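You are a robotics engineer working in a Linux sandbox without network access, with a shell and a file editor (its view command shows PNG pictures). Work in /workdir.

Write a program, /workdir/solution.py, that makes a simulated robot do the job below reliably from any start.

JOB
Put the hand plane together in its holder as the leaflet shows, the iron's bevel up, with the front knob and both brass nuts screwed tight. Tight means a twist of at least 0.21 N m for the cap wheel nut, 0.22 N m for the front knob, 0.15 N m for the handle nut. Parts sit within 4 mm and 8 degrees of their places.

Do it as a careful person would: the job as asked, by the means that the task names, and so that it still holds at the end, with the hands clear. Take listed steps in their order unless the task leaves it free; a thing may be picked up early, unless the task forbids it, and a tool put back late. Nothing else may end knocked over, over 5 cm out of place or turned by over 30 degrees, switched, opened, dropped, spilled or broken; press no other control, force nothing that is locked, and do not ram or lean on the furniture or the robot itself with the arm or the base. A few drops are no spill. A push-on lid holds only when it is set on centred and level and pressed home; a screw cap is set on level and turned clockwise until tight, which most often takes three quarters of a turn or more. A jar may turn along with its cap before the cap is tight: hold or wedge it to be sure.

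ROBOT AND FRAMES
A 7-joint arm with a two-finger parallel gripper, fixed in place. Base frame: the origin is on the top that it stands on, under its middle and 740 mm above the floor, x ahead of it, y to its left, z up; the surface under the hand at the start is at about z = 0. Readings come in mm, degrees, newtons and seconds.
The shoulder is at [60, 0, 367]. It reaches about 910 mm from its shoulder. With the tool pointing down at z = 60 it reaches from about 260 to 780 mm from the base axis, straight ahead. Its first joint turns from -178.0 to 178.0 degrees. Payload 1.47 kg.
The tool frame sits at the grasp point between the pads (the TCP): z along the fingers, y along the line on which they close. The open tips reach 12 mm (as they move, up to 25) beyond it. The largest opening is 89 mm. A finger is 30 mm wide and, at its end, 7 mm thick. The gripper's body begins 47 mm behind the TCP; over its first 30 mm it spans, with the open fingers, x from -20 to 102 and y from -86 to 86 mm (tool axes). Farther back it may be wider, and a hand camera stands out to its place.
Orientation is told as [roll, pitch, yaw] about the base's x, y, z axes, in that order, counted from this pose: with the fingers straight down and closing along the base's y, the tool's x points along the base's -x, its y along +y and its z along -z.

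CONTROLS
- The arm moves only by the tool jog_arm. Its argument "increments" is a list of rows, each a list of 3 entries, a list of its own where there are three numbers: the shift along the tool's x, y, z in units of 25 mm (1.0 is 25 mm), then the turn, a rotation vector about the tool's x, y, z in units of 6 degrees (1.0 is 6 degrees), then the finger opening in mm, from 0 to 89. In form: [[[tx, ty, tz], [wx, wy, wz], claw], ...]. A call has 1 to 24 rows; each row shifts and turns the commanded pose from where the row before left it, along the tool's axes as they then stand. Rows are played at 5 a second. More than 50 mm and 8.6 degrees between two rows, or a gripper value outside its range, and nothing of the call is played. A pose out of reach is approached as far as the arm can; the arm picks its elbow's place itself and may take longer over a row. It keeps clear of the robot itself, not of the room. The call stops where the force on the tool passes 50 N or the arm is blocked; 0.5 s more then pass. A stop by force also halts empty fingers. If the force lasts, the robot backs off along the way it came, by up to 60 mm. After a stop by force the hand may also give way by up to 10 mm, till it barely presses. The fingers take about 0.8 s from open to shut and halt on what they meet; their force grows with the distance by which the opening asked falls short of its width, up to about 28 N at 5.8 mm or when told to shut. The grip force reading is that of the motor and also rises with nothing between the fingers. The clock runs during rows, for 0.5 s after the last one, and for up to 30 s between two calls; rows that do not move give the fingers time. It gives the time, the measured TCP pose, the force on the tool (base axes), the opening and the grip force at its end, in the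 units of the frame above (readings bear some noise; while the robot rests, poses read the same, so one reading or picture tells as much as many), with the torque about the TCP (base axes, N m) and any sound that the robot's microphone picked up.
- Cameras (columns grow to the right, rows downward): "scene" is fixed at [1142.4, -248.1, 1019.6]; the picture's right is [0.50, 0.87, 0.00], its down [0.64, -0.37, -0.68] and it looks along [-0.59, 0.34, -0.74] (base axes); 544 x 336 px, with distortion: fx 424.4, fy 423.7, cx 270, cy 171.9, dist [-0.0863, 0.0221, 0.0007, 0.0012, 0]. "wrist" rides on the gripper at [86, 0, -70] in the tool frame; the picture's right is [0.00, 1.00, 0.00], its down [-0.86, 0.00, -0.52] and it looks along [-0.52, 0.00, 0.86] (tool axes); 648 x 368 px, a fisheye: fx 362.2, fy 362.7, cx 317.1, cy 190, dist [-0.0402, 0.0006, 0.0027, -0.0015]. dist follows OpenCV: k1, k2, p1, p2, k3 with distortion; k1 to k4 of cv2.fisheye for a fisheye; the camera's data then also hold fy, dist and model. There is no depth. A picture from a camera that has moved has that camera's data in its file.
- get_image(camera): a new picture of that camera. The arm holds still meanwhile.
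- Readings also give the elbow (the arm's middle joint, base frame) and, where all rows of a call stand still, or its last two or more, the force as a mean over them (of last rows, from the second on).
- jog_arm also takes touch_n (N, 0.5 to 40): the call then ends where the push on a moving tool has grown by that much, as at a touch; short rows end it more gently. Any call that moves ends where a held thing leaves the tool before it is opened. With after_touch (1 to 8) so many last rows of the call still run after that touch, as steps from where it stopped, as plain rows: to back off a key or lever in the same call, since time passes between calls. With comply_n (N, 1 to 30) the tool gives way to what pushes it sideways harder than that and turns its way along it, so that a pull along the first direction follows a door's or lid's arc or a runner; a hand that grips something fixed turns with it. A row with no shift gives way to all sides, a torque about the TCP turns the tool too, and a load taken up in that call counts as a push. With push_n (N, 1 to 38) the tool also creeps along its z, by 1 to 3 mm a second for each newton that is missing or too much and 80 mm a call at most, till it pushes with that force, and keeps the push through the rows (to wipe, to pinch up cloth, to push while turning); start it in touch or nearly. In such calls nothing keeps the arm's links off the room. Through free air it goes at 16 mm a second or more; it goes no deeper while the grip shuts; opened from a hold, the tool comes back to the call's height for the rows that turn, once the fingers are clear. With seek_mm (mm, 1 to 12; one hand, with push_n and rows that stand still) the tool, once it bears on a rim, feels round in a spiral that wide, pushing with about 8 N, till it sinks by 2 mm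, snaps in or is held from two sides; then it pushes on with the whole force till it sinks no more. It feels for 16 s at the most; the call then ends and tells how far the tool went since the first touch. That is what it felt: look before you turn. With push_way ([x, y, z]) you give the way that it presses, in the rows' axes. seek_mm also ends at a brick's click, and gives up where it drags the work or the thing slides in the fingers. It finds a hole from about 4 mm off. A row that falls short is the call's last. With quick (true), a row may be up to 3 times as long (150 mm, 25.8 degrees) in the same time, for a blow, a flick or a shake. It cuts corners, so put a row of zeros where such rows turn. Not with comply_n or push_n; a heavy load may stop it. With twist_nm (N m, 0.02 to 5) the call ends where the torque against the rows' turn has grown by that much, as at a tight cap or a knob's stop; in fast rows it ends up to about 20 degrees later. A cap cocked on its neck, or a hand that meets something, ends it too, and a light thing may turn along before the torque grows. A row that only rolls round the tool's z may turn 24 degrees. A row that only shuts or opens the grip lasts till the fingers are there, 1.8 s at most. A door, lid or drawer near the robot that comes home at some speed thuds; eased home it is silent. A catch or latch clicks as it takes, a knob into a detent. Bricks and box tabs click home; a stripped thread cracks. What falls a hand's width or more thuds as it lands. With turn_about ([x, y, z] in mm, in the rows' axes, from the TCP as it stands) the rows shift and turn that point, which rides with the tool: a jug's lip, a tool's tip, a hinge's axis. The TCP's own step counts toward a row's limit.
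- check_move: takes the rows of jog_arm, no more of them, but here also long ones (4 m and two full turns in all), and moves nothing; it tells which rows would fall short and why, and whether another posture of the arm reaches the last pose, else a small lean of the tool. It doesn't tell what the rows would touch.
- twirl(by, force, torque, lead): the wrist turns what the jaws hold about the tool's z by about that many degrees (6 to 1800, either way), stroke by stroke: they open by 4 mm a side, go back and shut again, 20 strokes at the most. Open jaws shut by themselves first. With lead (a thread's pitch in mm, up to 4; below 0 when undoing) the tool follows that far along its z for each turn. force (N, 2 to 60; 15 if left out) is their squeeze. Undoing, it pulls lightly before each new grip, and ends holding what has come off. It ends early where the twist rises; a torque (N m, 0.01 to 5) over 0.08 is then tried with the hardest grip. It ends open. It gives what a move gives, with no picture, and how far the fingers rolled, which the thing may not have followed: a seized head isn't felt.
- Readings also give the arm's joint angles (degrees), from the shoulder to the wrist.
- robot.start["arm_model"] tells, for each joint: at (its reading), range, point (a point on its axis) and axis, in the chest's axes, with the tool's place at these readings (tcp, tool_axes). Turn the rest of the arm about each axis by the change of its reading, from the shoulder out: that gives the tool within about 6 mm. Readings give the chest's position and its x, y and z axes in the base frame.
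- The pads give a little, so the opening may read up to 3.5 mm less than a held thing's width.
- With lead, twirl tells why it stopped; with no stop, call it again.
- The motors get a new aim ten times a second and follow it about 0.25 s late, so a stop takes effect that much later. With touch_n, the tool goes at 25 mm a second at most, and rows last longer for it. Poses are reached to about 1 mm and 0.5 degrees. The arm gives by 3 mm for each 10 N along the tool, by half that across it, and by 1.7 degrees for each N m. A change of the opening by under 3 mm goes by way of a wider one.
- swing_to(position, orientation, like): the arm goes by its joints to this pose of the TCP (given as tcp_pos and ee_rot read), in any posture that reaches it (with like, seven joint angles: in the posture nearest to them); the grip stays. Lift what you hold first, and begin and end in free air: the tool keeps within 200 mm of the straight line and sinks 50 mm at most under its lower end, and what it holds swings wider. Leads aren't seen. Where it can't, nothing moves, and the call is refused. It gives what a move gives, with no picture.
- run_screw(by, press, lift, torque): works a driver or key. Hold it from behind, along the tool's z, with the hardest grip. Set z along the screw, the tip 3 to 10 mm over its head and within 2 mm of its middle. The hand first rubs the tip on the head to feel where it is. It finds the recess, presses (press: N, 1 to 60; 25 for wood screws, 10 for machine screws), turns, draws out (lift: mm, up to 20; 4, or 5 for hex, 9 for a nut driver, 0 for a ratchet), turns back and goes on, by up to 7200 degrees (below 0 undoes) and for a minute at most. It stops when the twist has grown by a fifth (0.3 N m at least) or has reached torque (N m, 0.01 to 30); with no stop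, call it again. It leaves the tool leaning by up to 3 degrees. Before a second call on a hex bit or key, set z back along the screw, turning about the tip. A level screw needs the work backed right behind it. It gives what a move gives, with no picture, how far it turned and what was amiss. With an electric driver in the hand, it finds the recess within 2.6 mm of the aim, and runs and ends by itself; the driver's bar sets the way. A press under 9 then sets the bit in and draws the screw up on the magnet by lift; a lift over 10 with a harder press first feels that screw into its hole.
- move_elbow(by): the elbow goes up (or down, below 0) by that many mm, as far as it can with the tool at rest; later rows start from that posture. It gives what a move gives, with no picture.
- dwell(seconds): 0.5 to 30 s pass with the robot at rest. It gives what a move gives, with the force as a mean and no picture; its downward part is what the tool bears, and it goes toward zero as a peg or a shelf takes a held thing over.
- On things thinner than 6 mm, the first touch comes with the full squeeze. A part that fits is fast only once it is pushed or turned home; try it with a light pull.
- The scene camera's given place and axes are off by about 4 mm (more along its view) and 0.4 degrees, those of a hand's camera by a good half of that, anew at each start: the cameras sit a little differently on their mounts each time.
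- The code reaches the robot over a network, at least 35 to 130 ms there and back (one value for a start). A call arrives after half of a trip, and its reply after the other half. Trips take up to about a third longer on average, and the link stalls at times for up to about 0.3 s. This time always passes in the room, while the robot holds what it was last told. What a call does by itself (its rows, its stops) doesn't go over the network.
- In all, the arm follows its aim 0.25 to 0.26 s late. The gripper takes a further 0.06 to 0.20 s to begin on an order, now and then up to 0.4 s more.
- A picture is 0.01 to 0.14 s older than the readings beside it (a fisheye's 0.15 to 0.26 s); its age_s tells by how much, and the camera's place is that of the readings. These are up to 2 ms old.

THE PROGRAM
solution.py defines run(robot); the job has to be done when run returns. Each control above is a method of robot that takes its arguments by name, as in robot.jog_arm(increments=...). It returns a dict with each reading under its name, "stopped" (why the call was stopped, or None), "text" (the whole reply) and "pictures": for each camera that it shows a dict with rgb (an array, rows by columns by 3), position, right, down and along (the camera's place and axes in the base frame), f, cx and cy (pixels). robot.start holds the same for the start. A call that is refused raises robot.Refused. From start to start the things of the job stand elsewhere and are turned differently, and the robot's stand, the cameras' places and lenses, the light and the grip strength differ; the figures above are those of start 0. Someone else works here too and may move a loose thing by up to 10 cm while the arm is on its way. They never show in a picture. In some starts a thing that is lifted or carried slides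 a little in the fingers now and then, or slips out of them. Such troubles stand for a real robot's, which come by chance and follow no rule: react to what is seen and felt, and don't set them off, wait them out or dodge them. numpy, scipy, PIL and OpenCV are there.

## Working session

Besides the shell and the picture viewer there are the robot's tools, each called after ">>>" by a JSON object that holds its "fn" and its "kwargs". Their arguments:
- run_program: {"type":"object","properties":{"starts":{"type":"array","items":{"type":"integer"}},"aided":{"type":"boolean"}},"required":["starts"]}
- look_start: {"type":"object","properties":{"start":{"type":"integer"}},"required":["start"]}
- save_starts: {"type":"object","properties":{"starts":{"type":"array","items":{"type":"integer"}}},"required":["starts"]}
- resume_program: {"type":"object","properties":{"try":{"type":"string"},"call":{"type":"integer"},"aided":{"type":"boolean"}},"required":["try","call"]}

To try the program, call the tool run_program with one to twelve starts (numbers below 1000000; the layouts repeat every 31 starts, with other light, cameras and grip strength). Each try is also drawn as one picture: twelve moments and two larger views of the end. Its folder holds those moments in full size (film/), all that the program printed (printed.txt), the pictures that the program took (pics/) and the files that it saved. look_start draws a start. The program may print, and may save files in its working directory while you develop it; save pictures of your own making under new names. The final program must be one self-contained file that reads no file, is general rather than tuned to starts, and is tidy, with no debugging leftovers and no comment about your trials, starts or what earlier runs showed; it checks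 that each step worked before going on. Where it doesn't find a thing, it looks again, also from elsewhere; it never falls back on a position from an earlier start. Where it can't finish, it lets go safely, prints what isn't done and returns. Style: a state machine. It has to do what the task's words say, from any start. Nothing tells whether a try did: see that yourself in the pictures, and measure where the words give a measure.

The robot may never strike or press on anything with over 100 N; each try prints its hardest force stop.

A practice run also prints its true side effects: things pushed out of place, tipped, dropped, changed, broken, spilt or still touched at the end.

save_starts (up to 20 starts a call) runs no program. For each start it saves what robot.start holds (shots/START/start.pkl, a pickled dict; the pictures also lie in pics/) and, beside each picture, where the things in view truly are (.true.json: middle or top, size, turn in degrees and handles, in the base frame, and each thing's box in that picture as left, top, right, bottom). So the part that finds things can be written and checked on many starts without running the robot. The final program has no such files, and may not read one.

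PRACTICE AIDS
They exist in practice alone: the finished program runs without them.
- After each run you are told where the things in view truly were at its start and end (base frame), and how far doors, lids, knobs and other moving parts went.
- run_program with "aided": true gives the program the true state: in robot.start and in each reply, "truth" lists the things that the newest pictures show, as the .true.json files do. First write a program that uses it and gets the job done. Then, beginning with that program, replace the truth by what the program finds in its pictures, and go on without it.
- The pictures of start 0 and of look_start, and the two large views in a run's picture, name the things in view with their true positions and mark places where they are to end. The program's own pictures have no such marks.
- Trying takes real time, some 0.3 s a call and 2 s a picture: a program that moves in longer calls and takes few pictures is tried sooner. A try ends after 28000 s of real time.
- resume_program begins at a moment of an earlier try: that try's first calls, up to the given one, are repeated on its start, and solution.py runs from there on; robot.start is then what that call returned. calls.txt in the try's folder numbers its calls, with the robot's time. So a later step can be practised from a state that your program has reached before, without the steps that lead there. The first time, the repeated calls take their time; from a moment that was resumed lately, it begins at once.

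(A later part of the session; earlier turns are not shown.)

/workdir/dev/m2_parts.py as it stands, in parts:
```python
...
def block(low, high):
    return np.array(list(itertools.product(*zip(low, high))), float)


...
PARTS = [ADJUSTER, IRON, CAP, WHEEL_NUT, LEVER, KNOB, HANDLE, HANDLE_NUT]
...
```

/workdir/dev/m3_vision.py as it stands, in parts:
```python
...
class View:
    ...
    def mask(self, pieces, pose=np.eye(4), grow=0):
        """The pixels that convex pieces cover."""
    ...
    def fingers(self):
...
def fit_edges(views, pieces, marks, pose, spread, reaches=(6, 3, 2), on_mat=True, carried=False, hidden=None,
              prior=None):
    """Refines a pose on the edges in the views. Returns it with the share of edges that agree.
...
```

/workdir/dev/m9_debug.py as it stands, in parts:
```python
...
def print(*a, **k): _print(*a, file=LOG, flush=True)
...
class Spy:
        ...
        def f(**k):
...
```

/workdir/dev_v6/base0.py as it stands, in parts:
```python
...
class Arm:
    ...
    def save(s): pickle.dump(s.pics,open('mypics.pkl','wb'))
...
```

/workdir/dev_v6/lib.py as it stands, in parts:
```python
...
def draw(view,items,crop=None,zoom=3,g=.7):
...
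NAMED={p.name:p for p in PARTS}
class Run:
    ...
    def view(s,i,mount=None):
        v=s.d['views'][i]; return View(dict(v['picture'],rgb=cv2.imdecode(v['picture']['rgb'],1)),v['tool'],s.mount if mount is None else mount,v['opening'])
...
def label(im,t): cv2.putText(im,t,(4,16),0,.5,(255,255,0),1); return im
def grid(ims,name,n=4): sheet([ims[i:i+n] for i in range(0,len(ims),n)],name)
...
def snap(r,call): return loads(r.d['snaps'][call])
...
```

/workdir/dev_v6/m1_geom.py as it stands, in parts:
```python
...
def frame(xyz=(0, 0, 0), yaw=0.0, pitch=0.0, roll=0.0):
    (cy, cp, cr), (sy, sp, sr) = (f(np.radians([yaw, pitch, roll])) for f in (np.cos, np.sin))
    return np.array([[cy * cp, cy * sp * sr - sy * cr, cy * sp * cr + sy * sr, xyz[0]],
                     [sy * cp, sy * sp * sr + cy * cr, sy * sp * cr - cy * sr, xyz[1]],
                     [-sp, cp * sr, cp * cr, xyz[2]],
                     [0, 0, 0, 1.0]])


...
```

View /workdir/pics/o.png

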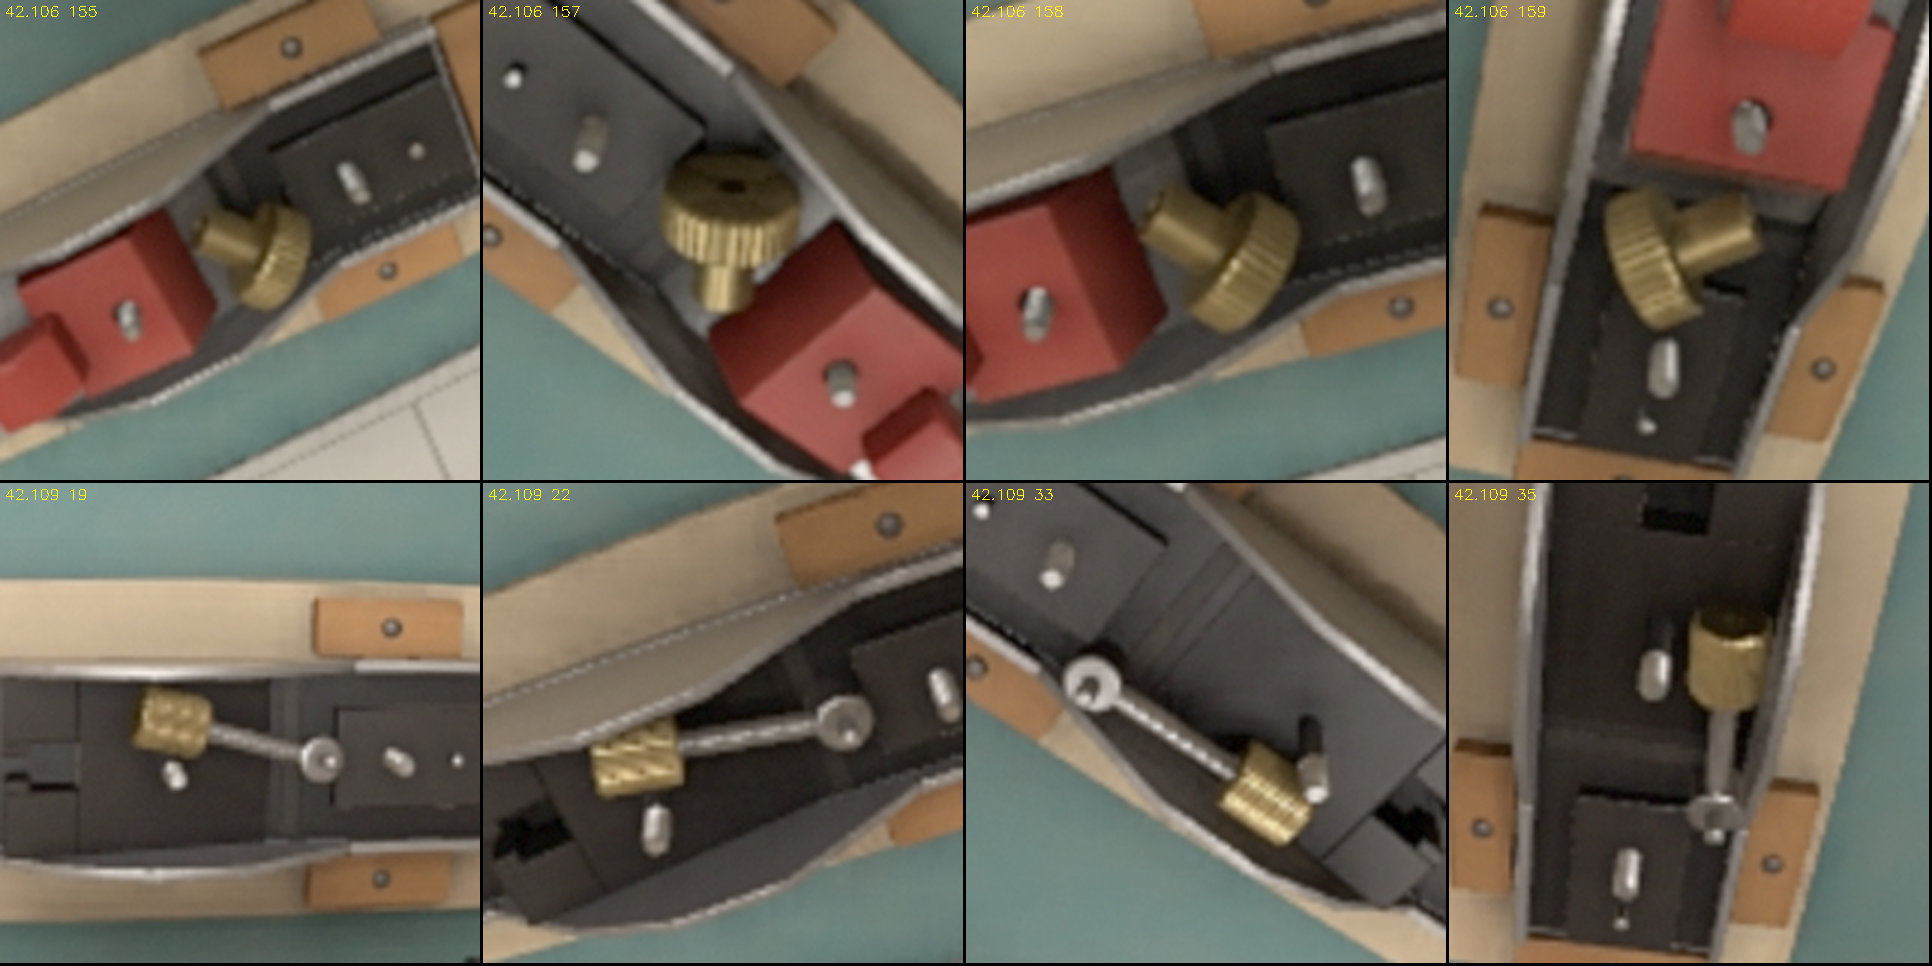

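```bash
cd /workdir; for d in runs/0{22,29,33,36,39,41}_start*; do [ -f $d/log.txt ] || continue; grep -H "TROUBLE" $d/log.txt | head -3 | cut -c6-170; done; ls runs | cut -c1-3 | sort | uniq -c | tail -22 | tr '\n' ' '
```

```text
022_start1/log.txt:   TROUBLE pick lever cap it was lost in lifting
022_start1/log.txt:   TROUBLE carry lever cap the arm was stopped on its way: stopped in row 7: the held thing left the tool; the commanded pose is now the measured 
022_start1/log.txt:   TROUBLE survey lever cap it is not to be seen
022_start10/log.txt:   TROUBLE carry plane handle the arm was stopped on its way: stopped in row 15: the held thing left the tool; the commanded pose is now the meas
022_start10/log.txt:   TROUBLE survey plane handle it is not to be seen
022_start10/log.txt:   TROUBLE survey plane handle it is not to be seen
022_start3/log.txt:   TROUBLE pick mouth lever it does not lie where it was seen
022_start5/log.txt:   TROUBLE pick handle nut it does not lie where it was seen
022_start6/log.txt:   TROUBLE put_down plane iron there is no room to set it down
022_start6/log.txt:   TROUBLE put_down plane iron there is no room to set it down
022_start6/log.txt:   TROUBLE put_down plane iron there is no room to set it down
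022_start7/log.txt:   TROUBLE pick depth adjuster it does not lie where it was seen
022_start7/log.txt:   TROUBLE carry plane iron there is no way to its seat
022_start7/log.txt:   TROUBLE carry plane iron there is no way to its seat
022_start8/log.txt:   TROUBLE pick plane handle the fingers met something on the way to it
022_start8/log.txt:   TROUBLE pick plane handle the fingers met something on the way to it
022_start8/log.txt:   TROUBLE pick plane handle the fingers met something on the way to it
022_start9/log.txt:   TROUBLE carry handle nut the arm was stopped on its way: stopped in row 7: the held thing left the tool; the commanded pose is now the measured
022_start9/log.txt:   TROUBLE pick handle nut it does not lie where it was seen
029_start0/log.txt:   TROUBLE inspect depth adjuster the arm did not get where it was sent
029_start1/log.txt:   TROUBLE carry depth adjuster the arm was stopped on its way (stopped in row 8: the held thing left the tool; the commanded pose is now the meas
029_start1/log.txt:   TROUBLE put_down depth adjuster the arm was stopped on its way (stopped in row 8: the held thing left the tool; the commanded pose is now the m
029_start1/log.txt:   TROUBLE put_down depth adjuster the arm is twisted and does not get free
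029_start16/log.txt:   TROUBLE carry depth adjuster the arm was stopped on its way (stopped in row 13: the held thing left the tool; the commanded pose is now the me
029_start16/log.txt:   TROUBLE carry mouth lever the arm was stopped on its way (stopped in row 20: the held thing left the tool; the commanded pose is now the measu
029_start16/log.txt:   TROUBLE put_down mouth lever the arm was stopped on its way (stopped in row 7: the held thing left the tool; the commanded pose is now the mea
029_start21/log.txt:   TROUBLE pick plane iron the fingers did not close on it
029_start21/log.txt:   TROUBLE pick plane iron the fingers did not close on it
029_start21/log.txt:   TROUBLE pick plane iron the fingers did not close on it
029_start24/log.txt:   TROUBLE calibrate depth adjuster the holder's screws are not to be seen
029_start24/log.txt:   TROUBLE carry depth adjuster the arm was stopped on its way (stopped in row 9: the held thing left the tool; the commanded pose is now the mea
029_start24/log.txt:   TROUBLE carry plane iron the arm was stopped on its way (stopped in row 1: the held thing left the tool; the commanded pose is now the measure
029_start25/log.txt:   TROUBLE calibrate depth adjuster the holder's screws are not to be seen
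029_start25/log.txt:   TROUBLE calibrate depth adjuster the holder's screws are not to be seen
029_start25/log.txt:   TROUBLE calibrate depth adjuster the holder's screws are not to be seen
029_start26/log.txt:   TROUBLE carry plane iron the arm was stopped on its way (stopped in row 9: the held thing left the tool; the commanded pose is now the measure
029_start27/log.txt:   TROUBLE pick depth adjuster it does not lie where it was seen
029_start27/log.txt:   TROUBLE insert plane iron it has shifted in the fingers
029_start28/log.txt:   TROUBLE pick mouth lever the hand was stopped in lifting (stopped in row 9: the held thing left the tool; the commanded pose is now the measur
029_start28/log.txt:   TROUBLE pick handle nut the hand was stopped in lifting (stopped in row 8: the held thing left the tool; the commanded pose is now the measure
033_start62/log.txt:   TROUBLE pick mouth lever it does not lie where it was seen
033_start64/log.txt:   TROUBLE carry cap wheel nut the arm was stopped on its way (stopped in row 8: the held thing left the tool; the commanded pose is now the meas
033_start64/log.txt:   TROUBLE insert plane handle it has shifted in the fingers
033_start64/log.txt:   TROUBLE insert plane handle it has shifted in the fingers
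033_start65/log.txt:   TROUBLE pick cap wheel nut the fingers did not close on it
033_start66/log.txt:   TROUBLE carry lever cap the arm was stopped on its way (stopped in row 8: the held thing left the tool; the commanded pose is now the measured
033_start67/log.txt:   TROUBLE carry cap wheel nut the arm was stopped on its way (stopped in row 11: the held thing left the tool; the commanded pose is now the mea
033_start67/log.txt:   TROUBLE carry cap wheel nut the arm was stopped on its way (stopped in row 2: the held thing left the tool; the commanded pose is now the meas
033_start67/log.txt:   TROUBLE put_down cap wheel nut it found no way there; nothing moved
033_start68/log.txt:   TROUBLE carry plane iron the arm was stopped on its way (stopped in row 9: the held thing left the tool; the commanded pose is now the measure
033_start68/log.txt:   TROUBLE pick lever cap the hand was stopped in lifting (stopped in row 9: the held thing left the tool; the commanded pose is now the measured
033_start68/log.txt:   TROUBLE pick mouth lever the hand was stopped in lifting (stopped in row 8: the held thing left the tool; the commanded pose is now the measur
033_start70/log.txt:   TROUBLE survey depth adjuster the arm did not get where it was sent
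033_start72/log.txt:   TROUBLE carry cap wheel nut the arm was stopped on its way (stopped in row 7: the held thing left the tool; the commanded pose is now the meas
033_start72/log.txt:   TROUBLE pick cap wheel nut the hand was stopped in lifting (stopped in row 9: the held thing left the tool; the commanded pose is now the meas
033_start72/log.txt:   TROUBLE pick cap wheel nut the hand was stopped in lifting (stopped in row 9: the held thing left the tool; the commanded pose is now the meas
033_start73/log.txt:   TROUBLE carry plane iron the arm was stopped on its way (stopped in row 7: the held thing left the tool; the commanded pose is now the measure
033_start73/log.txt:   TROUBLE pick front knob it does not lie where it was seen
033_start73/log.txt:   TROUBLE insert front knob it has shifted in the fingers
036_start75/log.txt:   TROUBLE pick mouth lever it does not lie where it was seen
036_start75/log.txt:   TROUBLE insert mouth lever it has slipped out of the fingers
036_start76/log.txt:   TROUBLE carry depth adjuster it found no way there; nothing moved
036_start76/log.txt:   TROUBLE carry plane handle the arm was stopped on its way (stopped in row 16: the held thing left the tool; the commanded pose is now the meas
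036_start78/log.txt:   TROUBLE carry cap wheel nut the arm was stopped on its way (stopped in row 6: the held thing left the tool; the commanded pose is now the meas
036_start78/log.txt:   TROUBLE carry front knob the arm was stopped on its way (stopped in row 14: the held thing left the tool; the commanded pose is now the measur
036_start78/log.txt:   TROUBLE carry handle nut the arm was stopped on its way (stopped in row 11: the held thing left the tool; the commanded pose is now the measur
036_start82/log.txt:   TROUBLE pick cap wheel nut it does not lie where it was seen
036_start83/log.txt:   TROUBLE pick handle nut it does not lie where it was seen
039_start15/log.txt:   TROUBLE carry lever cap the arm was stopped on its way (stopped in row 9: the held thing left the tool; the commanded pose is now the measured
039_start15/log.txt:   TROUBLE carry lever cap the arm was stopped on its way (stopped in row 8: the held thing left the tool; the commanded pose is now the measured
039_start75/log.txt:   TROUBLE carry depth adjuster the arm was stopped on its way (stopped in row 12: the held thing left the tool; the commanded pose is now the me
039_start75/log.txt:   TROUBLE pick cap wheel nut the fingers did not close on it
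039_start75/log.txt:   TROUBLE put_down cap wheel nut the arm was stopped on its way (stopped in row 8: the held thing left the tool; the commanded pose is now the m
039_start76/log.txt:   TROUBLE carry depth adjuster it found no way there; nothing moved
039_start76/log.txt:   TROUBLE carry cap wheel nut the arm was stopped on its way (stopped in row 10: the held thing left the tool; the commanded pose is now the mea
039_start76/log.txt:   TROUBLE put_down cap wheel nut the arm was stopped on its way (stopped in row 23: the held thing left the tool; the commanded pose is now the 
039_start84/log.txt:   TROUBLE pick plane iron the hand was stopped in lifting (stopped in row 9: the held thing left the tool; the commanded pose is now the measure
039_start84/log.txt:   TROUBLE carry plane iron the arm was stopped on its way (stopped in row 8: the held thing left the tool; the commanded pose is now the measure
039_start84/log.txt:   TROUBLE carry handle nut the arm was stopped on its way (stopped in row 12: the held thing left the tool; the commanded pose is now the measur
039_start85/log.txt:   TROUBLE carry mouth lever the arm was stopped on its way (stopped in row 13: the held thing left the tool; the commanded pose is now the measu
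039_start85/log.txt:   TROUBLE carry mouth lever the arm was stopped on its way (stopped in row 22: the held thing left the tool; the commanded pose is now the measu
039_start85/log.txt:   TROUBLE insert front knob it has shifted in the fingers
039_start86/log.txt:   TROUBLE pick front knob it does not lie where it was seen
039_start87/log.txt:   TROUBLE pick front knob it does not lie where it was seen
039_start88/log.txt:   TROUBLE put_down plane iron the arm was stopped on its way (stopped in row 10: the held thing left the tool; the commanded pose is now the mea
039_start88/log.txt:   TROUBLE carry plane iron the arm was stopped on its way (stopped in row 13: the held thing left the tool; the commanded pose is now the measur
039_start88/log.txt:   TROUBLE carry plane iron the arm was stopped on its way (stopped in row 1: the held thing left the tool; the commanded pose is now the measure
039_start89/log.txt:   TROUBLE carry lever cap the arm was stopped on its way (stopped in row 13: the held thing left the tool; the commanded pose is now the measure
039_start89/log.txt:   TROUBLE carry plane handle the arm was stopped on its way (stopped in row 10: the held thing left the tool; the commanded pose is now the meas
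041_start15/log.txt:   TROUBLE carry depth adjuster the arm was stopped on its way (stopped in row 16: the held thing left the tool; the commanded pose is now the me
041_start15/log.txt:   TROUBLE carry front knob the arm was stopped on its way (stopped in row 14: the held thing left the tool; the commanded pose is now the measur
041_start30/log.txt:   TROUBLE pick front knob it does not lie where it was seen
041_start30/log.txt:   TROUBLE nudge front knob the hand does not get to it
041_start30/log.txt:   TROUBLE nudge front knob the hand does not get to it
041_start75/log.txt:   TROUBLE pick lever cap the hand was stopped in lifting (stopped in row 8: the held thing left the tool; the commanded pose is now the measured
041_start75/log.txt:   TROUBLE carry plane handle the arm was stopped on its way (stopped in row 15: the held thing left the tool; the commanded pose is now the meas
041_start75/log.txt:   TROUBLE put_down plane handle the arm was stopped on its way (stopped in row 7: the held thing left the tool; the commanded pose is now the me
041_start92/log.txt:   TROUBLE pick depth adjuster the hand was stopped in lifting (stopped in row 7: the held thing left the tool; the commanded pose is now the mea
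041_start93/log.txt:   TROUBLE carry plane iron the arm was stopped on its way (stopped in row 9: the held thing left the tool; the commanded pose is now the measure
041_start93/log.txt:   TROUBLE carry cap wheel nut the arm was stopped on its way (stopped in row 11: the held thing left the tool; the commanded pose is now the mea
041_start93/log.txt:   TROUBLE put_down cap wheel nut there is no room to set it down
041_start97/log.txt:   TROUBLE pick cap wheel nut it does not lie where it was seen
041_start98/log.txt:   TROUBLE pick mouth lever it does not lie where it was seen
041_start99/log.txt:   TROUBLE put_down plane iron the arm was stopped on its way (stopped in row 1: the held thing left the tool; the commanded pose is now the meas
041_start99/log.txt:   TROUBLE nudge plane iron the hand does not get to it
041_start99/log.txt:   TROUBLE nudge plane iron the hand does not get to it
      3 021      10 022       2 023       1 024       6 025       1 026      10 027       1 028      12 029       1 030       1 031      12 032      12 033       1 034       1 035      12 036       1 037       1 038      12 039       1 040      12 041      12 042 
```

```bash
cd /workdir/dev; cat acc.py t31.py t16.py t13.py
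```

```text
from job import *
def stable(part):
    H=ConvexHull(part.corners); c=part.skin.mean(0); out=[]
    rng=np.random.default_rng(1)
    for _ in range(120):
        n=rng.normal(size=3); n/=norm(n)
        h=lambda n:((part.corners-c)@n).max()
        for step in (.1,.05,.02,.005,.001):
            for _ in range(60):
                T=n+step*rng.normal(size=(12,3)); T/=norm(T)[:,None]; k=((part.corners-c)@T.T).max(0)
                if k.min()<h(n): n=T[k.argmin()]
        R=Rotation.align_vectors([[0,0,-1]],[n])[0].as_matrix(); P=np.eye(4); P[:3,:3]=R; P[:3,3]=-R@part.middle; P[2,3]-=apply(P,part.corners)[:,2].min(); out.append(P)
    return out
try: ST=pickle.load(open('stable.pkl','rb'))
except Exception: ST={p.name:stable(p) for p in PARTS}; pickle.dump(ST,open('stable.pkl','wb'))
def accident(seed):
    rng=np.random.default_rng(seed); s=int(rng.integers(31)); k=int(rng.integers(8)); part=PARTS[k]; w=world_of(s)
    home=w.loose[part]
    for p in PARTS[:k]: w.fitted.append(p); del w.loose[p]
    del w.loose[part]
    while True:
        upright=rng.random()<.35
        P=frame(-part.middle*(1,1,0)) if upright else ST[part.name][rng.integers(120)]
        a,b=home[:3,3]*(1,1,0),(w.plane@part.seat)[:3,3]*(1,1,0)
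        xy=a+(b-a)*max(0,rng.uniform(-.5,1))+np.r_[rng.normal(size=2)*30,0]
        pose=frame(xy,rng.uniform(0,360))@P
        def gap(pose):
            pts=apply(pose,part.cloud)
            return w.clearance(pts)
        if gap(pose)<0: continue
        d=frame(yaw=rng.uniform(0,360))[:3,0]
        for _ in range(int(rng.uniform(0,50 if part.round else 15))):
            if gap(frame(2*d)@pose)<0: break
            pose=frame(2*d)@pose
        break
    w.loose[part]=pose
    j=Job.__new__(Job); j.world=w; j.begin_part(); j.arm=Arm.__new__(Arm)
    q=j.arm.now={'joint angles':[0,0,0,100,0,70,0],'gripper_width':89}; q=j.plain_posture(); T=w.chain.forward(q)[0]
    e=Rotation.from_matrix((T@DOWN)[:3,:3]).as_euler('xyz',degrees=True)
    j.arm.now.update({'tcp_pos':T[:3,3],'ee_rot':e,'joint angles':q})
    return s,j,pose
def near(j):
    w,part=j.world,j.part; pts=apply(w.loose[part],part.cloud)
    c={p.name:p.distance(P,pts).min() for p,P in w.loose.items() if p is not part}; c['rest']=IRON_REST.distance(w.rest,pts).min(); c['plane']=PLANE.distance(w.plane,pts).min()
    c['stand']=box_distance(pts*(1,1,0),(-135,-130,-1),(135,210,1)).min(); c['room']=w.room_distance(pts).min()
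    return ' '.join('%s %.0f'%(k,v) for k,v in sorted(c.items(),key=lambda x:x[1]) if v<60)+' r=%.0f'%norm(pts.mean(0)[:2]-SHOULDER[:2])
from acc import *
def put_arm(j,T,width):
    q=j.world.chain.solve(T)
    j.arm.now.update({'tcp_pos':T[:3,3],'ee_rot':Rotation.from_matrix((T@DOWN)[:3,:3]).as_euler('xyz',degrees=True),'joint angles':q,'gripper_width':width})
def trial(j,pose):
    w,part,out=j.world,j.part,[]; home=dict(j.arm.now)
    for _ in range(5):
        w.loose[part]=pose
        for g in itertools.islice(j.choose_grasp(pose),8):
            if any(w.route(j.arm.tool,j.arm.joints,hover_over(pose@g.tool,h),np.vstack([hand_points(89),hand_points(g.opening)]),False) for h in (100,70)): break
        else:
            for a,b in itertools.islice(pushes(w,part,pose),12):
                if w.route(j.arm.tool,j.arm.joints,hover_over(a,50),np.vstack([hand_points(89),hand_points(0)]),False): break
            else: return out+['STUCK']
            out.append('push'); d=(b-a)[:3,3]; pose=frame(d*(1-3/norm(d)))@pose; continue
        if g in part.grasps: return out+['fit']
        j.grasp=g; j.hold=type('H',(),dict(pose=inv(g.tool),slid=0))(); del w.loose[part]
        T=pose@g.tool
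        for T2 in (raised(T,45),raised(hover_over(T,30),20),hover_over(T,45)):
            if w.chain.solve(T2) is not None: break
        put_arm(j,T2,g.width); plain=w.chain.forward(j.plain_posture())[0]
        for n,tool in enumerate(j.release_poses()):
            if w.route(j.arm.tool,j.arm.joints,raised(tool,30),j.cloud(),True): return out+['fetch %d tilt %.0f'%(n,tilt_of(tool@j.held))]
            if n==0 and w.route(j.arm.tool,j.arm.joints,plain,j.cloud(),False) is None: out.append('UNWIND'); put_arm(j,plain,g.width); j.arm.now['joint angles']=j.plain_posture()
        return out+['NOROOM']
    return out+['ENDLESS']
if __name__=='__main__':
  for seed in eval('np.r_[%s]'%sys.argv[1]):
    s,j,pose=accident(int(seed)); t=time.time(); n=near(j)
    print(seed,s,j.part.name,'tilt %.0f'%tilt_of(pose),trial(j,pose),'%.0fs'%(time.time()-t),'|',n,flush=True)
"""benchmark of sightings on survey / approach views with truth"""
from lib import *
import collections,multiprocessing as mp
def one(n):
    r=Run(n); out=[]; snaps=sorted(r.d['snaps'])
    for i,d in enumerate(r.d['views']):
        if not d['state'].startswith(('survey','approach')) or not d['truth']: continue
        k=[c for c in snaps if c<d['call']]
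        s=snap(r,k[-1]); w=world_at(r,s)
        if w.holder is None: continue
        v=r.view(i,s['arm']['mount']); want=[p for p in PARTS if p not in w.fitted]
        if d['state'].startswith('approach'): want=want[:1]
        S=sightings(v,w,want)
        for p in want:
            t=d['truth'].get(p.name)
            if not t: continue
            c=np.array(t['centre']); good=[(sc,norm((apply(q,p.middle)-c)[:2])) for sc,pp,q in S if pp is p and norm((apply(q,p.middle)-c)[:2])<12 and (p.round or abs(wrap(heading(q)-t['yaw']))<15)]
            bad=[sc for sc,pp,q in S if pp is p and not(norm((apply(q,p.middle)-c)[:2])<12 and (p.round or abs(wrap(heading(q)-t['yaw']))<15))]
            out.append((n,i,d['state'].split()[0],p.name,max(good)[0] if good else 0,max(bad,default=0),max(good)[1] if good else 0))
    return out
if __name__=='__main__':
    runs=[re.sub(r'.*/0*(\d+)_start',r'\1.',x) for pat in (sys.argv[1:] or ['022','025']) for x in sorted(glob.glob('/workdir/runs/%s_*'%pat))]
    R=[o for x in mp.Pool(2).map(one,runs) for o in x]
    for p in PARTS:
        A=[o for o in R if o[3]==p.name and o[2]=='approach' and not (o[0]=='25.12' and o[1]>25) and not (o[0]=='25.8' and o[1]>25)]
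        g=np.sort([o[4] for o in A]); print(p.name[-8:],'approach',len(A),'good',g[:4],'med %.2f'%np.median(g),'bad',np.sort([o[5] for o in A])[-3:],'lost',[(o[0],o[1]) for o in A if o[4]<max(o[5],.5)][:5])
        B=collections.defaultdict(lambda:[0,0])
        for o in R:
            if o[3]==p.name and o[2]=='survey': b=B[o[0]]; b[0]=max(b[0],o[4]); b[1]=max(b[1],o[5])
        print('   survey good',np.sort([b[0] for b in B.values()])[:4],'bad',np.sort([b[1] for b in B.values()])[-3:],'lost',[(k,np.round(b,2).tolist()) for k,b in B.items() if b[0]<max(b[1],.6)])
from lib import *
import lib
for n in sys.argv[1:]:
  r=Run(n)
  for k in range(len(r.d['exams'])):
    views,w,p,spot,t=exam(r,k); H=[]
    lib.note=lambda *a:H.append(a[0]); t0=time.time()
    sc,pose=find_pose(views,w,p,spot)
    if pose is None: print(n,k,p.name,'none'); continue
    bad=t and (norm(apply(pose,p.middle)-t['centre'])>3.5 or min(abs(tilt_of(pose)-t['tilt']),abs(180-tilt_of(pose)-t['tilt']) if p is HANDLE_NUT else 99)>6)
    print(n,k,p.name[-8:],'%.2f'%sc,apply(pose,p.middle).round(0),'%.0f %.0f'%(heading(pose),tilt_of(pose)),(t['centre'],t['yaw'],t['tilt']) if bad else '','%.1fs'%(time.time()-t0),'BAD' if bad else '')
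```

```bash
cd /workdir; cp -r dev dev_v7; cd dev; cat > z5.py <<'E'
from lib import *
import collections
D=collections.defaultdict(list)
runs=[re.sub(r'.*/0*(\d+)_start',r'\1.',x) for pat in ('036','039','041','042') for x in sorted(glob.glob('/workdir/runs/%s_*'%pat))]
rng=np.random.default_rng(0)
for n in runs:
    try: r=Run(n)
    except Exception: continue
    seen=set()
    for i,name,pose,st in r.shows:
        if not st.startswith(('approach','search')) or i<0 or (name,st[:3]) in seen: continue
        seen.add((name,st[:3])); v=r.view(i); p=NAMED[name]
        m=cv2.erode(v.mask(p.pieces,pose)&(1-v.fingers()),np.ones((5,5),np.uint8))>0
        if m.sum()>30: D[name].append(v.tint[m][rng.integers(m.sum(),size=150)])
    # the rest: pictures after the iron has gone
    for c in sorted(r.d['snaps']):
        s=snap(r,c)
        if len(s['world']['fitted'])==2: break
    else: continue
    rest=s['world']['rest']; k=0
    for i,d in enumerate(r.d['views']):
        if d['call']>c and k<3:
            v=r.view(i); m=cv2.erode(v.mask([block((-38,-16,0),(38,16,4))],rest)&(1-v.fingers()),np.ones((5,5),np.uint8))>0
            if m.sum()>300 and v.solid[m].mean()>.9: D['rest'].append(v.tint[m][rng.integers(m.sum(),size=150)]); k+=1
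pickle.dump(dict(D),open('tints.pkl','wb'))
im=np.full((800,1300,3),255,np.uint8)
cols=[(0,0,0),(120,120,255),(255,0,0),(200,160,0),(255,220,0),(150,60,0),(200,100,50),(100,160,0),(0,200,200)]
for (k,v),c in zip([(k,D[k]) for k in [p.name for p in PARTS]+['rest']],cols):
    a=np.vstack(v); print(k,len(v),np.percentile(a,[5,25,50,75,95],axis=0).T.round(2).tolist())
    for t in a[::2]: cv2.circle(im,(int(t[0]*900+100),int(200-t[1]*900)),1,c,-1)
for x in np.arange(0,1.3,.1): cv2.putText(im,'%.1f'%x,(int(x*900+100),790),0,.4,(0,0,0))
for y in np.arange(-.6,.2,.1): cv2.putText(im,'%.1f'%y,(5,int(200-y*900)),0,.4,(0,0,0))
save('o',im)
E
time python3 z5.py
```

```text
depth adjuster 63 [[0.16, 0.28, 0.33, 0.41, 0.48], [-0.5, -0.43, -0.28, -0.02, 0.02], [-0.89, -0.4, -0.15, 0.18, 0.47]]
plane iron 68 [[0.24, 0.28, 0.29, 0.31, 0.34], [-0.05, -0.01, 0.01, 0.03, 0.05], [-0.48, -0.16, 0.22, 0.46, 0.67]]
lever cap 55 [[0.91, 1.01, 1.11, 1.2, 1.34], [-0.19, -0.13, -0.09, -0.06, -0.03], [-1.62, -1.15, -0.79, -0.61, -0.44]]
cap wheel nut 56 [[0.28, 0.42, 0.47, 0.49, 0.52], [-0.55, -0.47, -0.44, -0.41, -0.34], [-0.8, -0.41, -0.2, -0.09, 0.36]]
mouth lever 49 [[0.2, 0.34, 0.42, 0.45, 0.53], [-0.71, -0.43, -0.39, -0.34, -0.07], [-0.92, -0.48, -0.14, 0.31, 0.55]]
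front knob 51 [[0.52, 0.75, 0.84, 0.88, 0.92], [-0.48, -0.42, -0.38, -0.29, -0.14], [-1.02, -0.72, -0.61, -0.49, -0.22]]
plane handle 54 [[0.55, 0.72, 0.81, 0.86, 0.91], [-0.47, -0.39, -0.32, -0.22, -0.1], [-1.19, -0.88, -0.63, -0.41, -0.11]]
handle nut 51 [[0.21, 0.38, 0.43, 0.46, 0.53], [-0.6, -0.45, -0.42, -0.38, -0.32], [-0.94, -0.5, -0.12, 0.03, 0.34]]
rest 127 [[0.32, 0.36, 0.37, 0.38, 0.4], [-0.18, -0.13, -0.11, -0.1, -0.08], [-0.32, 0.14, 0.4, 0.57, 0.71]]
real	0m16.943s
user	0m14.561s
sys	0m1.095s
```

View /workdir/pics/o.png

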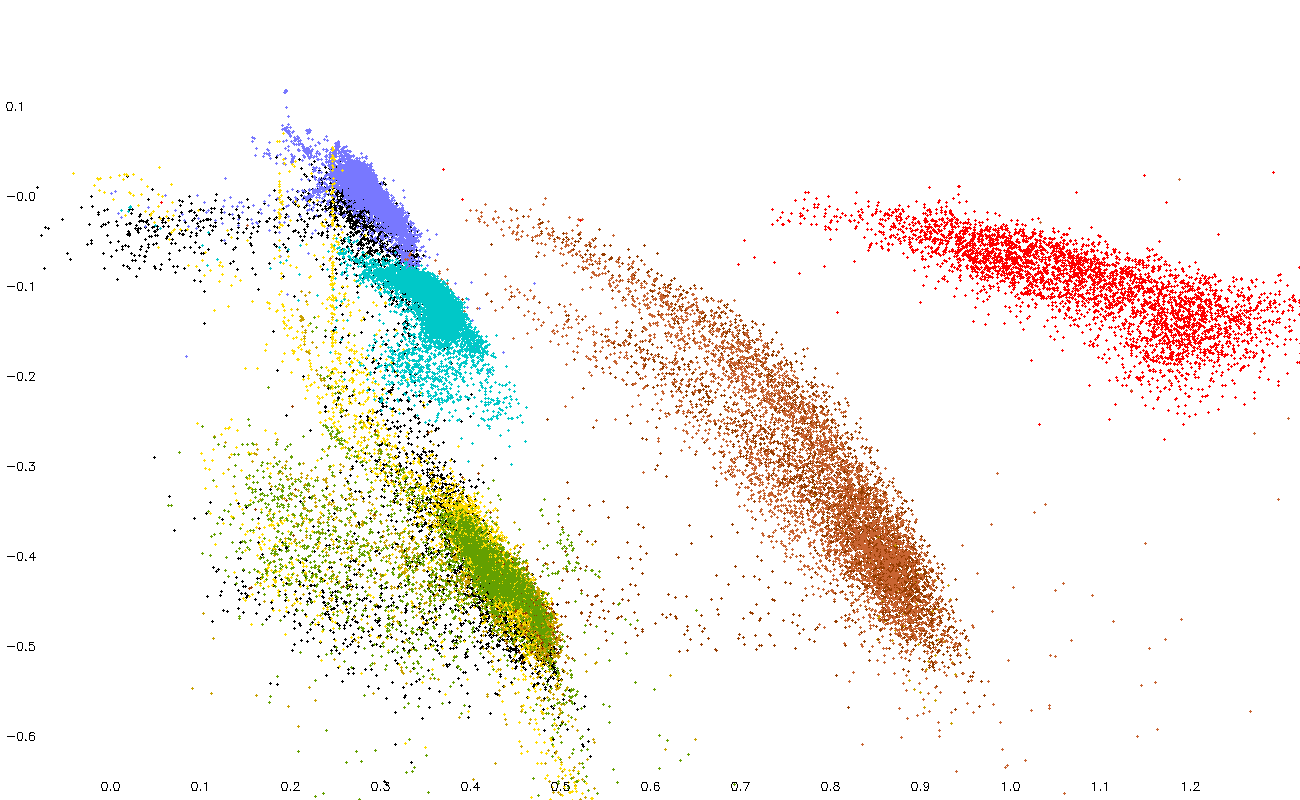

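```bash
cd /workdir/dev; cat > z6.py <<'E'
from lib import *
ims=[]
P=[block((-40,-18,0),(40,18,4)),block((-38,-18,4),(-26,18,14)),block((26,-18,4),(38,18,14))]
for run,idx in [('42.111',[59,86,41]),('42.103',[50,58]),('42.102',[169,171,172])]:
    r=Run(run); s=snap(r,max(r.d['snaps'])); rest=s['world']['rest']
    for i in idx:
        v=r.view(i); pose=rest
        best=max((fit_edges([v],P,[],rest@frame((a,b,0),c),(20,20,0,0,0,30),(6,4,3,2)) for a in (-10,0,10) for b in (-20,-10,0,10,20) for c in (-10,0,10)),key=lambda f:f[1])
        ims.append(label(draw(v,[(P,[p[4:][:, :] if 0 else p[p[:,2]==p[:,2].max()] for p in P[1:]],best[0],(0,255,0))],crop=480,zoom=4),'%s %d %.2f'%(run,i,best[1])))
grid(ims,'o',4)
E
python3 z6.py
```

```text
(966, 1932, 3)
```

View /workdir/pics/o.png

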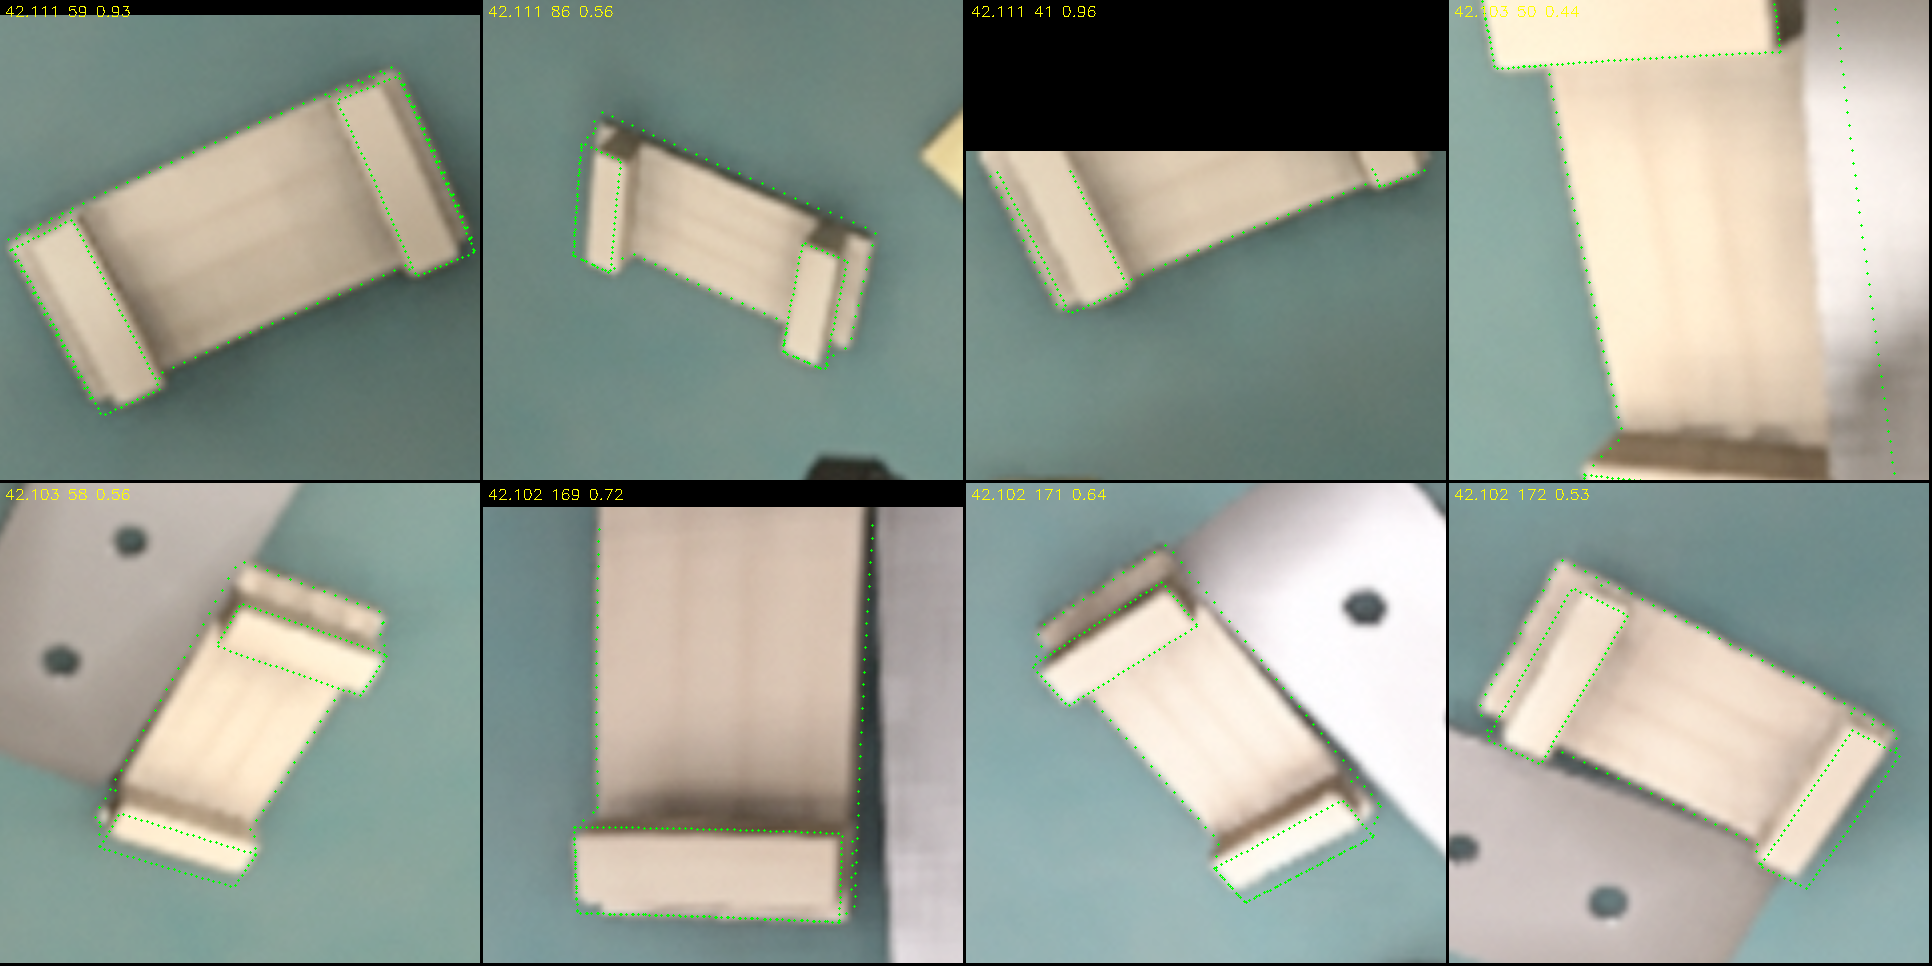

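```bash
cd /workdir/dev; cat ed.py; cat build.py; (time python3 t16.py 036 039 041) 2>&1 | cut -c1-220 > b0.txt; cat b0.txt; grep -n "IRON_REST\|\.tint\b\|world.rest\|self.rest" m[2-6]*.py | grep -v "view.tint\|self.tint" | cut -c1-160
```

```text
def sub(f,a,b,n=1):
    f='/workdir/dev/'+f; s=open(f).read(); assert a in s,(f,a); open(f,'w').write(s.replace(a,b) if n==0 else s.replace(a,b,n))
def between(f,a,b,new):
    """replace from the start of a up to (not incl.) b"""
    f='/workdir/dev/'+f; s=open(f).read(); i=s.index(a); j=s.index(b,i) if b else len(s); open(f,'w').write(s[:i]+new+s[j:])
#!/usr/bin/env python3
"""build.py [stop=STATE] [resume=RUN:CALL] [exp=file] | final"""
import sys,glob,pickle,base64,zlib,re
A=dict(a.split('=',1) if '=' in a else (a,1) for a in sys.argv[1:])
src=''.join(open(f).read() for f in sorted(glob.glob('/workdir/dev/m[1-8]_*.py')))
if 'final' in A:
    src=re.sub(r'(?m)^ *(note|show)\(.*\n','',src)
else:
    src+=open('/workdir/dev/m9_debug.py').read()
    src+='STOP=%r\n'%A.get('stop')
    src+='FAST=%r\nMAXT=%d\n'%('fast' in A,int(A.get('maxt',99)))
    src+='DROP=%s\nDROP_PARTS=%s\nSEED=%s\n'%(A.get('drop'),'[%s]'%A['parts'] if 'parts' in A else None,A.get('seed',0))
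    src+='AT=%d\n'%int(A.get('at',0))
    if 'resume' in A:
        r,c=A['resume'].split(':'); r,st=(r.split('.')+['*'])[:2]; d=pickle.load(open(glob.glob('/workdir/runs/%03d_start%s/dbg.pkl'%(int(r),st))[0],'rb'))
        import io
        class Un(pickle.Unpickler):
            def persistent_load(s,k): return type('T',(),{})
        rec=[dict(d['views'][i],truth=None) for i in Un(io.BytesIO(d['snaps'][int(c)])).load().get('record',[])]
        import cv2
        for v in rec: v['picture']=dict(v['picture'],rgb=cv2.imencode('.jpg',cv2.imdecode(v['picture']['rgb'],1),[1,97,cv2.IMWRITE_JPEG_SAMPLING_FACTOR,cv2.IMWRITE_JPEG_SAMPLING_FACTOR_444])[1])
        src+='RESUME=(%d,%r,%r)\n'%(int(c),base64.b64encode(zlib.compress(d['snaps'][int(c)])).decode(),base64.b64encode(pickle.dumps(rec)).decode())
    else: src+='RESUME=None\n'
    if 'exp' in A: src+=open('/workdir/dev/'+A['exp']).read()
compile(src,'solution.py','exec')
open('/workdir/solution.py','w').write(src); print('built',len(src.splitlines()),'lines')
adjuster approach 46 good [0.75 0.76 0.77 0.78] med 0.84 bad [0.58 0.62 0.68] lost []
   survey good [0.75 0.77 0.79 0.79] bad [0.6  0.61 0.63] lost []
ane iron approach 54 good [0.76 0.77 0.78 0.78] med 0.93 bad [0.8  0.81 0.82] lost [('39.84', 27), ('41.97', 27)]
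   survey good [0.81 0.83 0.84 0.84] bad [0.91 0.91 0.91] lost [('36.30', [0.81, 0.82])]
ever cap approach 46 good [0.85 0.87 0.88 0.88] med 0.93 bad [0.54 0.55 0.61] lost []
   survey good [0.8  0.82 0.85 0.87] bad [0.62 0.63 0.63] lost []
heel nut approach 42 good [0.87 0.87 0.88 0.88] med 0.91 bad [0.51 0.57 0.6 ] lost []
   survey good [0.83 0.83 0.85 0.85] bad [0.59 0.6  0.62] lost []
th lever approach 44 good [0.83 0.86 0.9  0.9 ] med 0.93 bad [0.7 0.7 0.7] lost []
   survey good [0.   0.67 0.71 0.8 ] bad [0.76 0.76 0.77] lost [('39.90', [0.67, 0.73]), ('41.98', [0.0, 0.73])]
ont knob approach 39 good [0.88 0.93 0.93 0.93] med 0.95 bad [0.48 0.49 0.49] lost []
   survey good [0.94 0.95 0.95 0.96] bad [0.53 0.57 0.58] lost []
e handle approach 48 good [0.81 0.81 0.82 0.82] med 0.87 bad [0.78 0.79 0.84] lost [('41.96', 86)]
   survey good [0.79 0.84 0.84 0.84] bad [0.84 0.91 0.96] lost [('41.92', [0.95, 0.96])]
ndle nut approach 47 good [0.85 0.86 0.86 0.87] med 0.92 bad [0.39 0.4  0.56] lost []
   survey good [0.79 0.79 0.8  0.81] bad [0.7  0.71 0.75] lost []

real	1m31.014s
user	2m47.005s
sys	0m0.900s
m2_parts.py:223:IRON_REST = Solid([block((-40, -18, 0), (40, 18, REST_HEIGHT))])
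m3_vision.py:323:    return norm((tint[..., :2] - part.tint) / (0.6 + 0.6 * part.tint[0], 1))
m3_vision.py:379:    then = sample(view.before.tint, view.before.project(view.onto(pixels, 20)))
m3_vision.py:391:    if world.rest is not None:
m3_vision.py:392:        hidden |= view.mask(IRON_REST.pieces, world.rest, grow=3)
m4_plan.py:90:        self.holder = self.plane = self.leaflet = self.rest = None
m4_plan.py:96:        resting = part is IRON and (self.rest is None or norm((point - self.rest[:3, 3])[:2]) < 45)
m4_plan.py:126:        if self.rest is not None:
m4_plan.py:127:            found.append(IRON_REST.distance(self.rest, points))
m6_job.py:144:        if IRON in found and world.rest is None:
m6_job.py:145:            world.rest = raised(found[IRON], -REST_HEIGHT)
```

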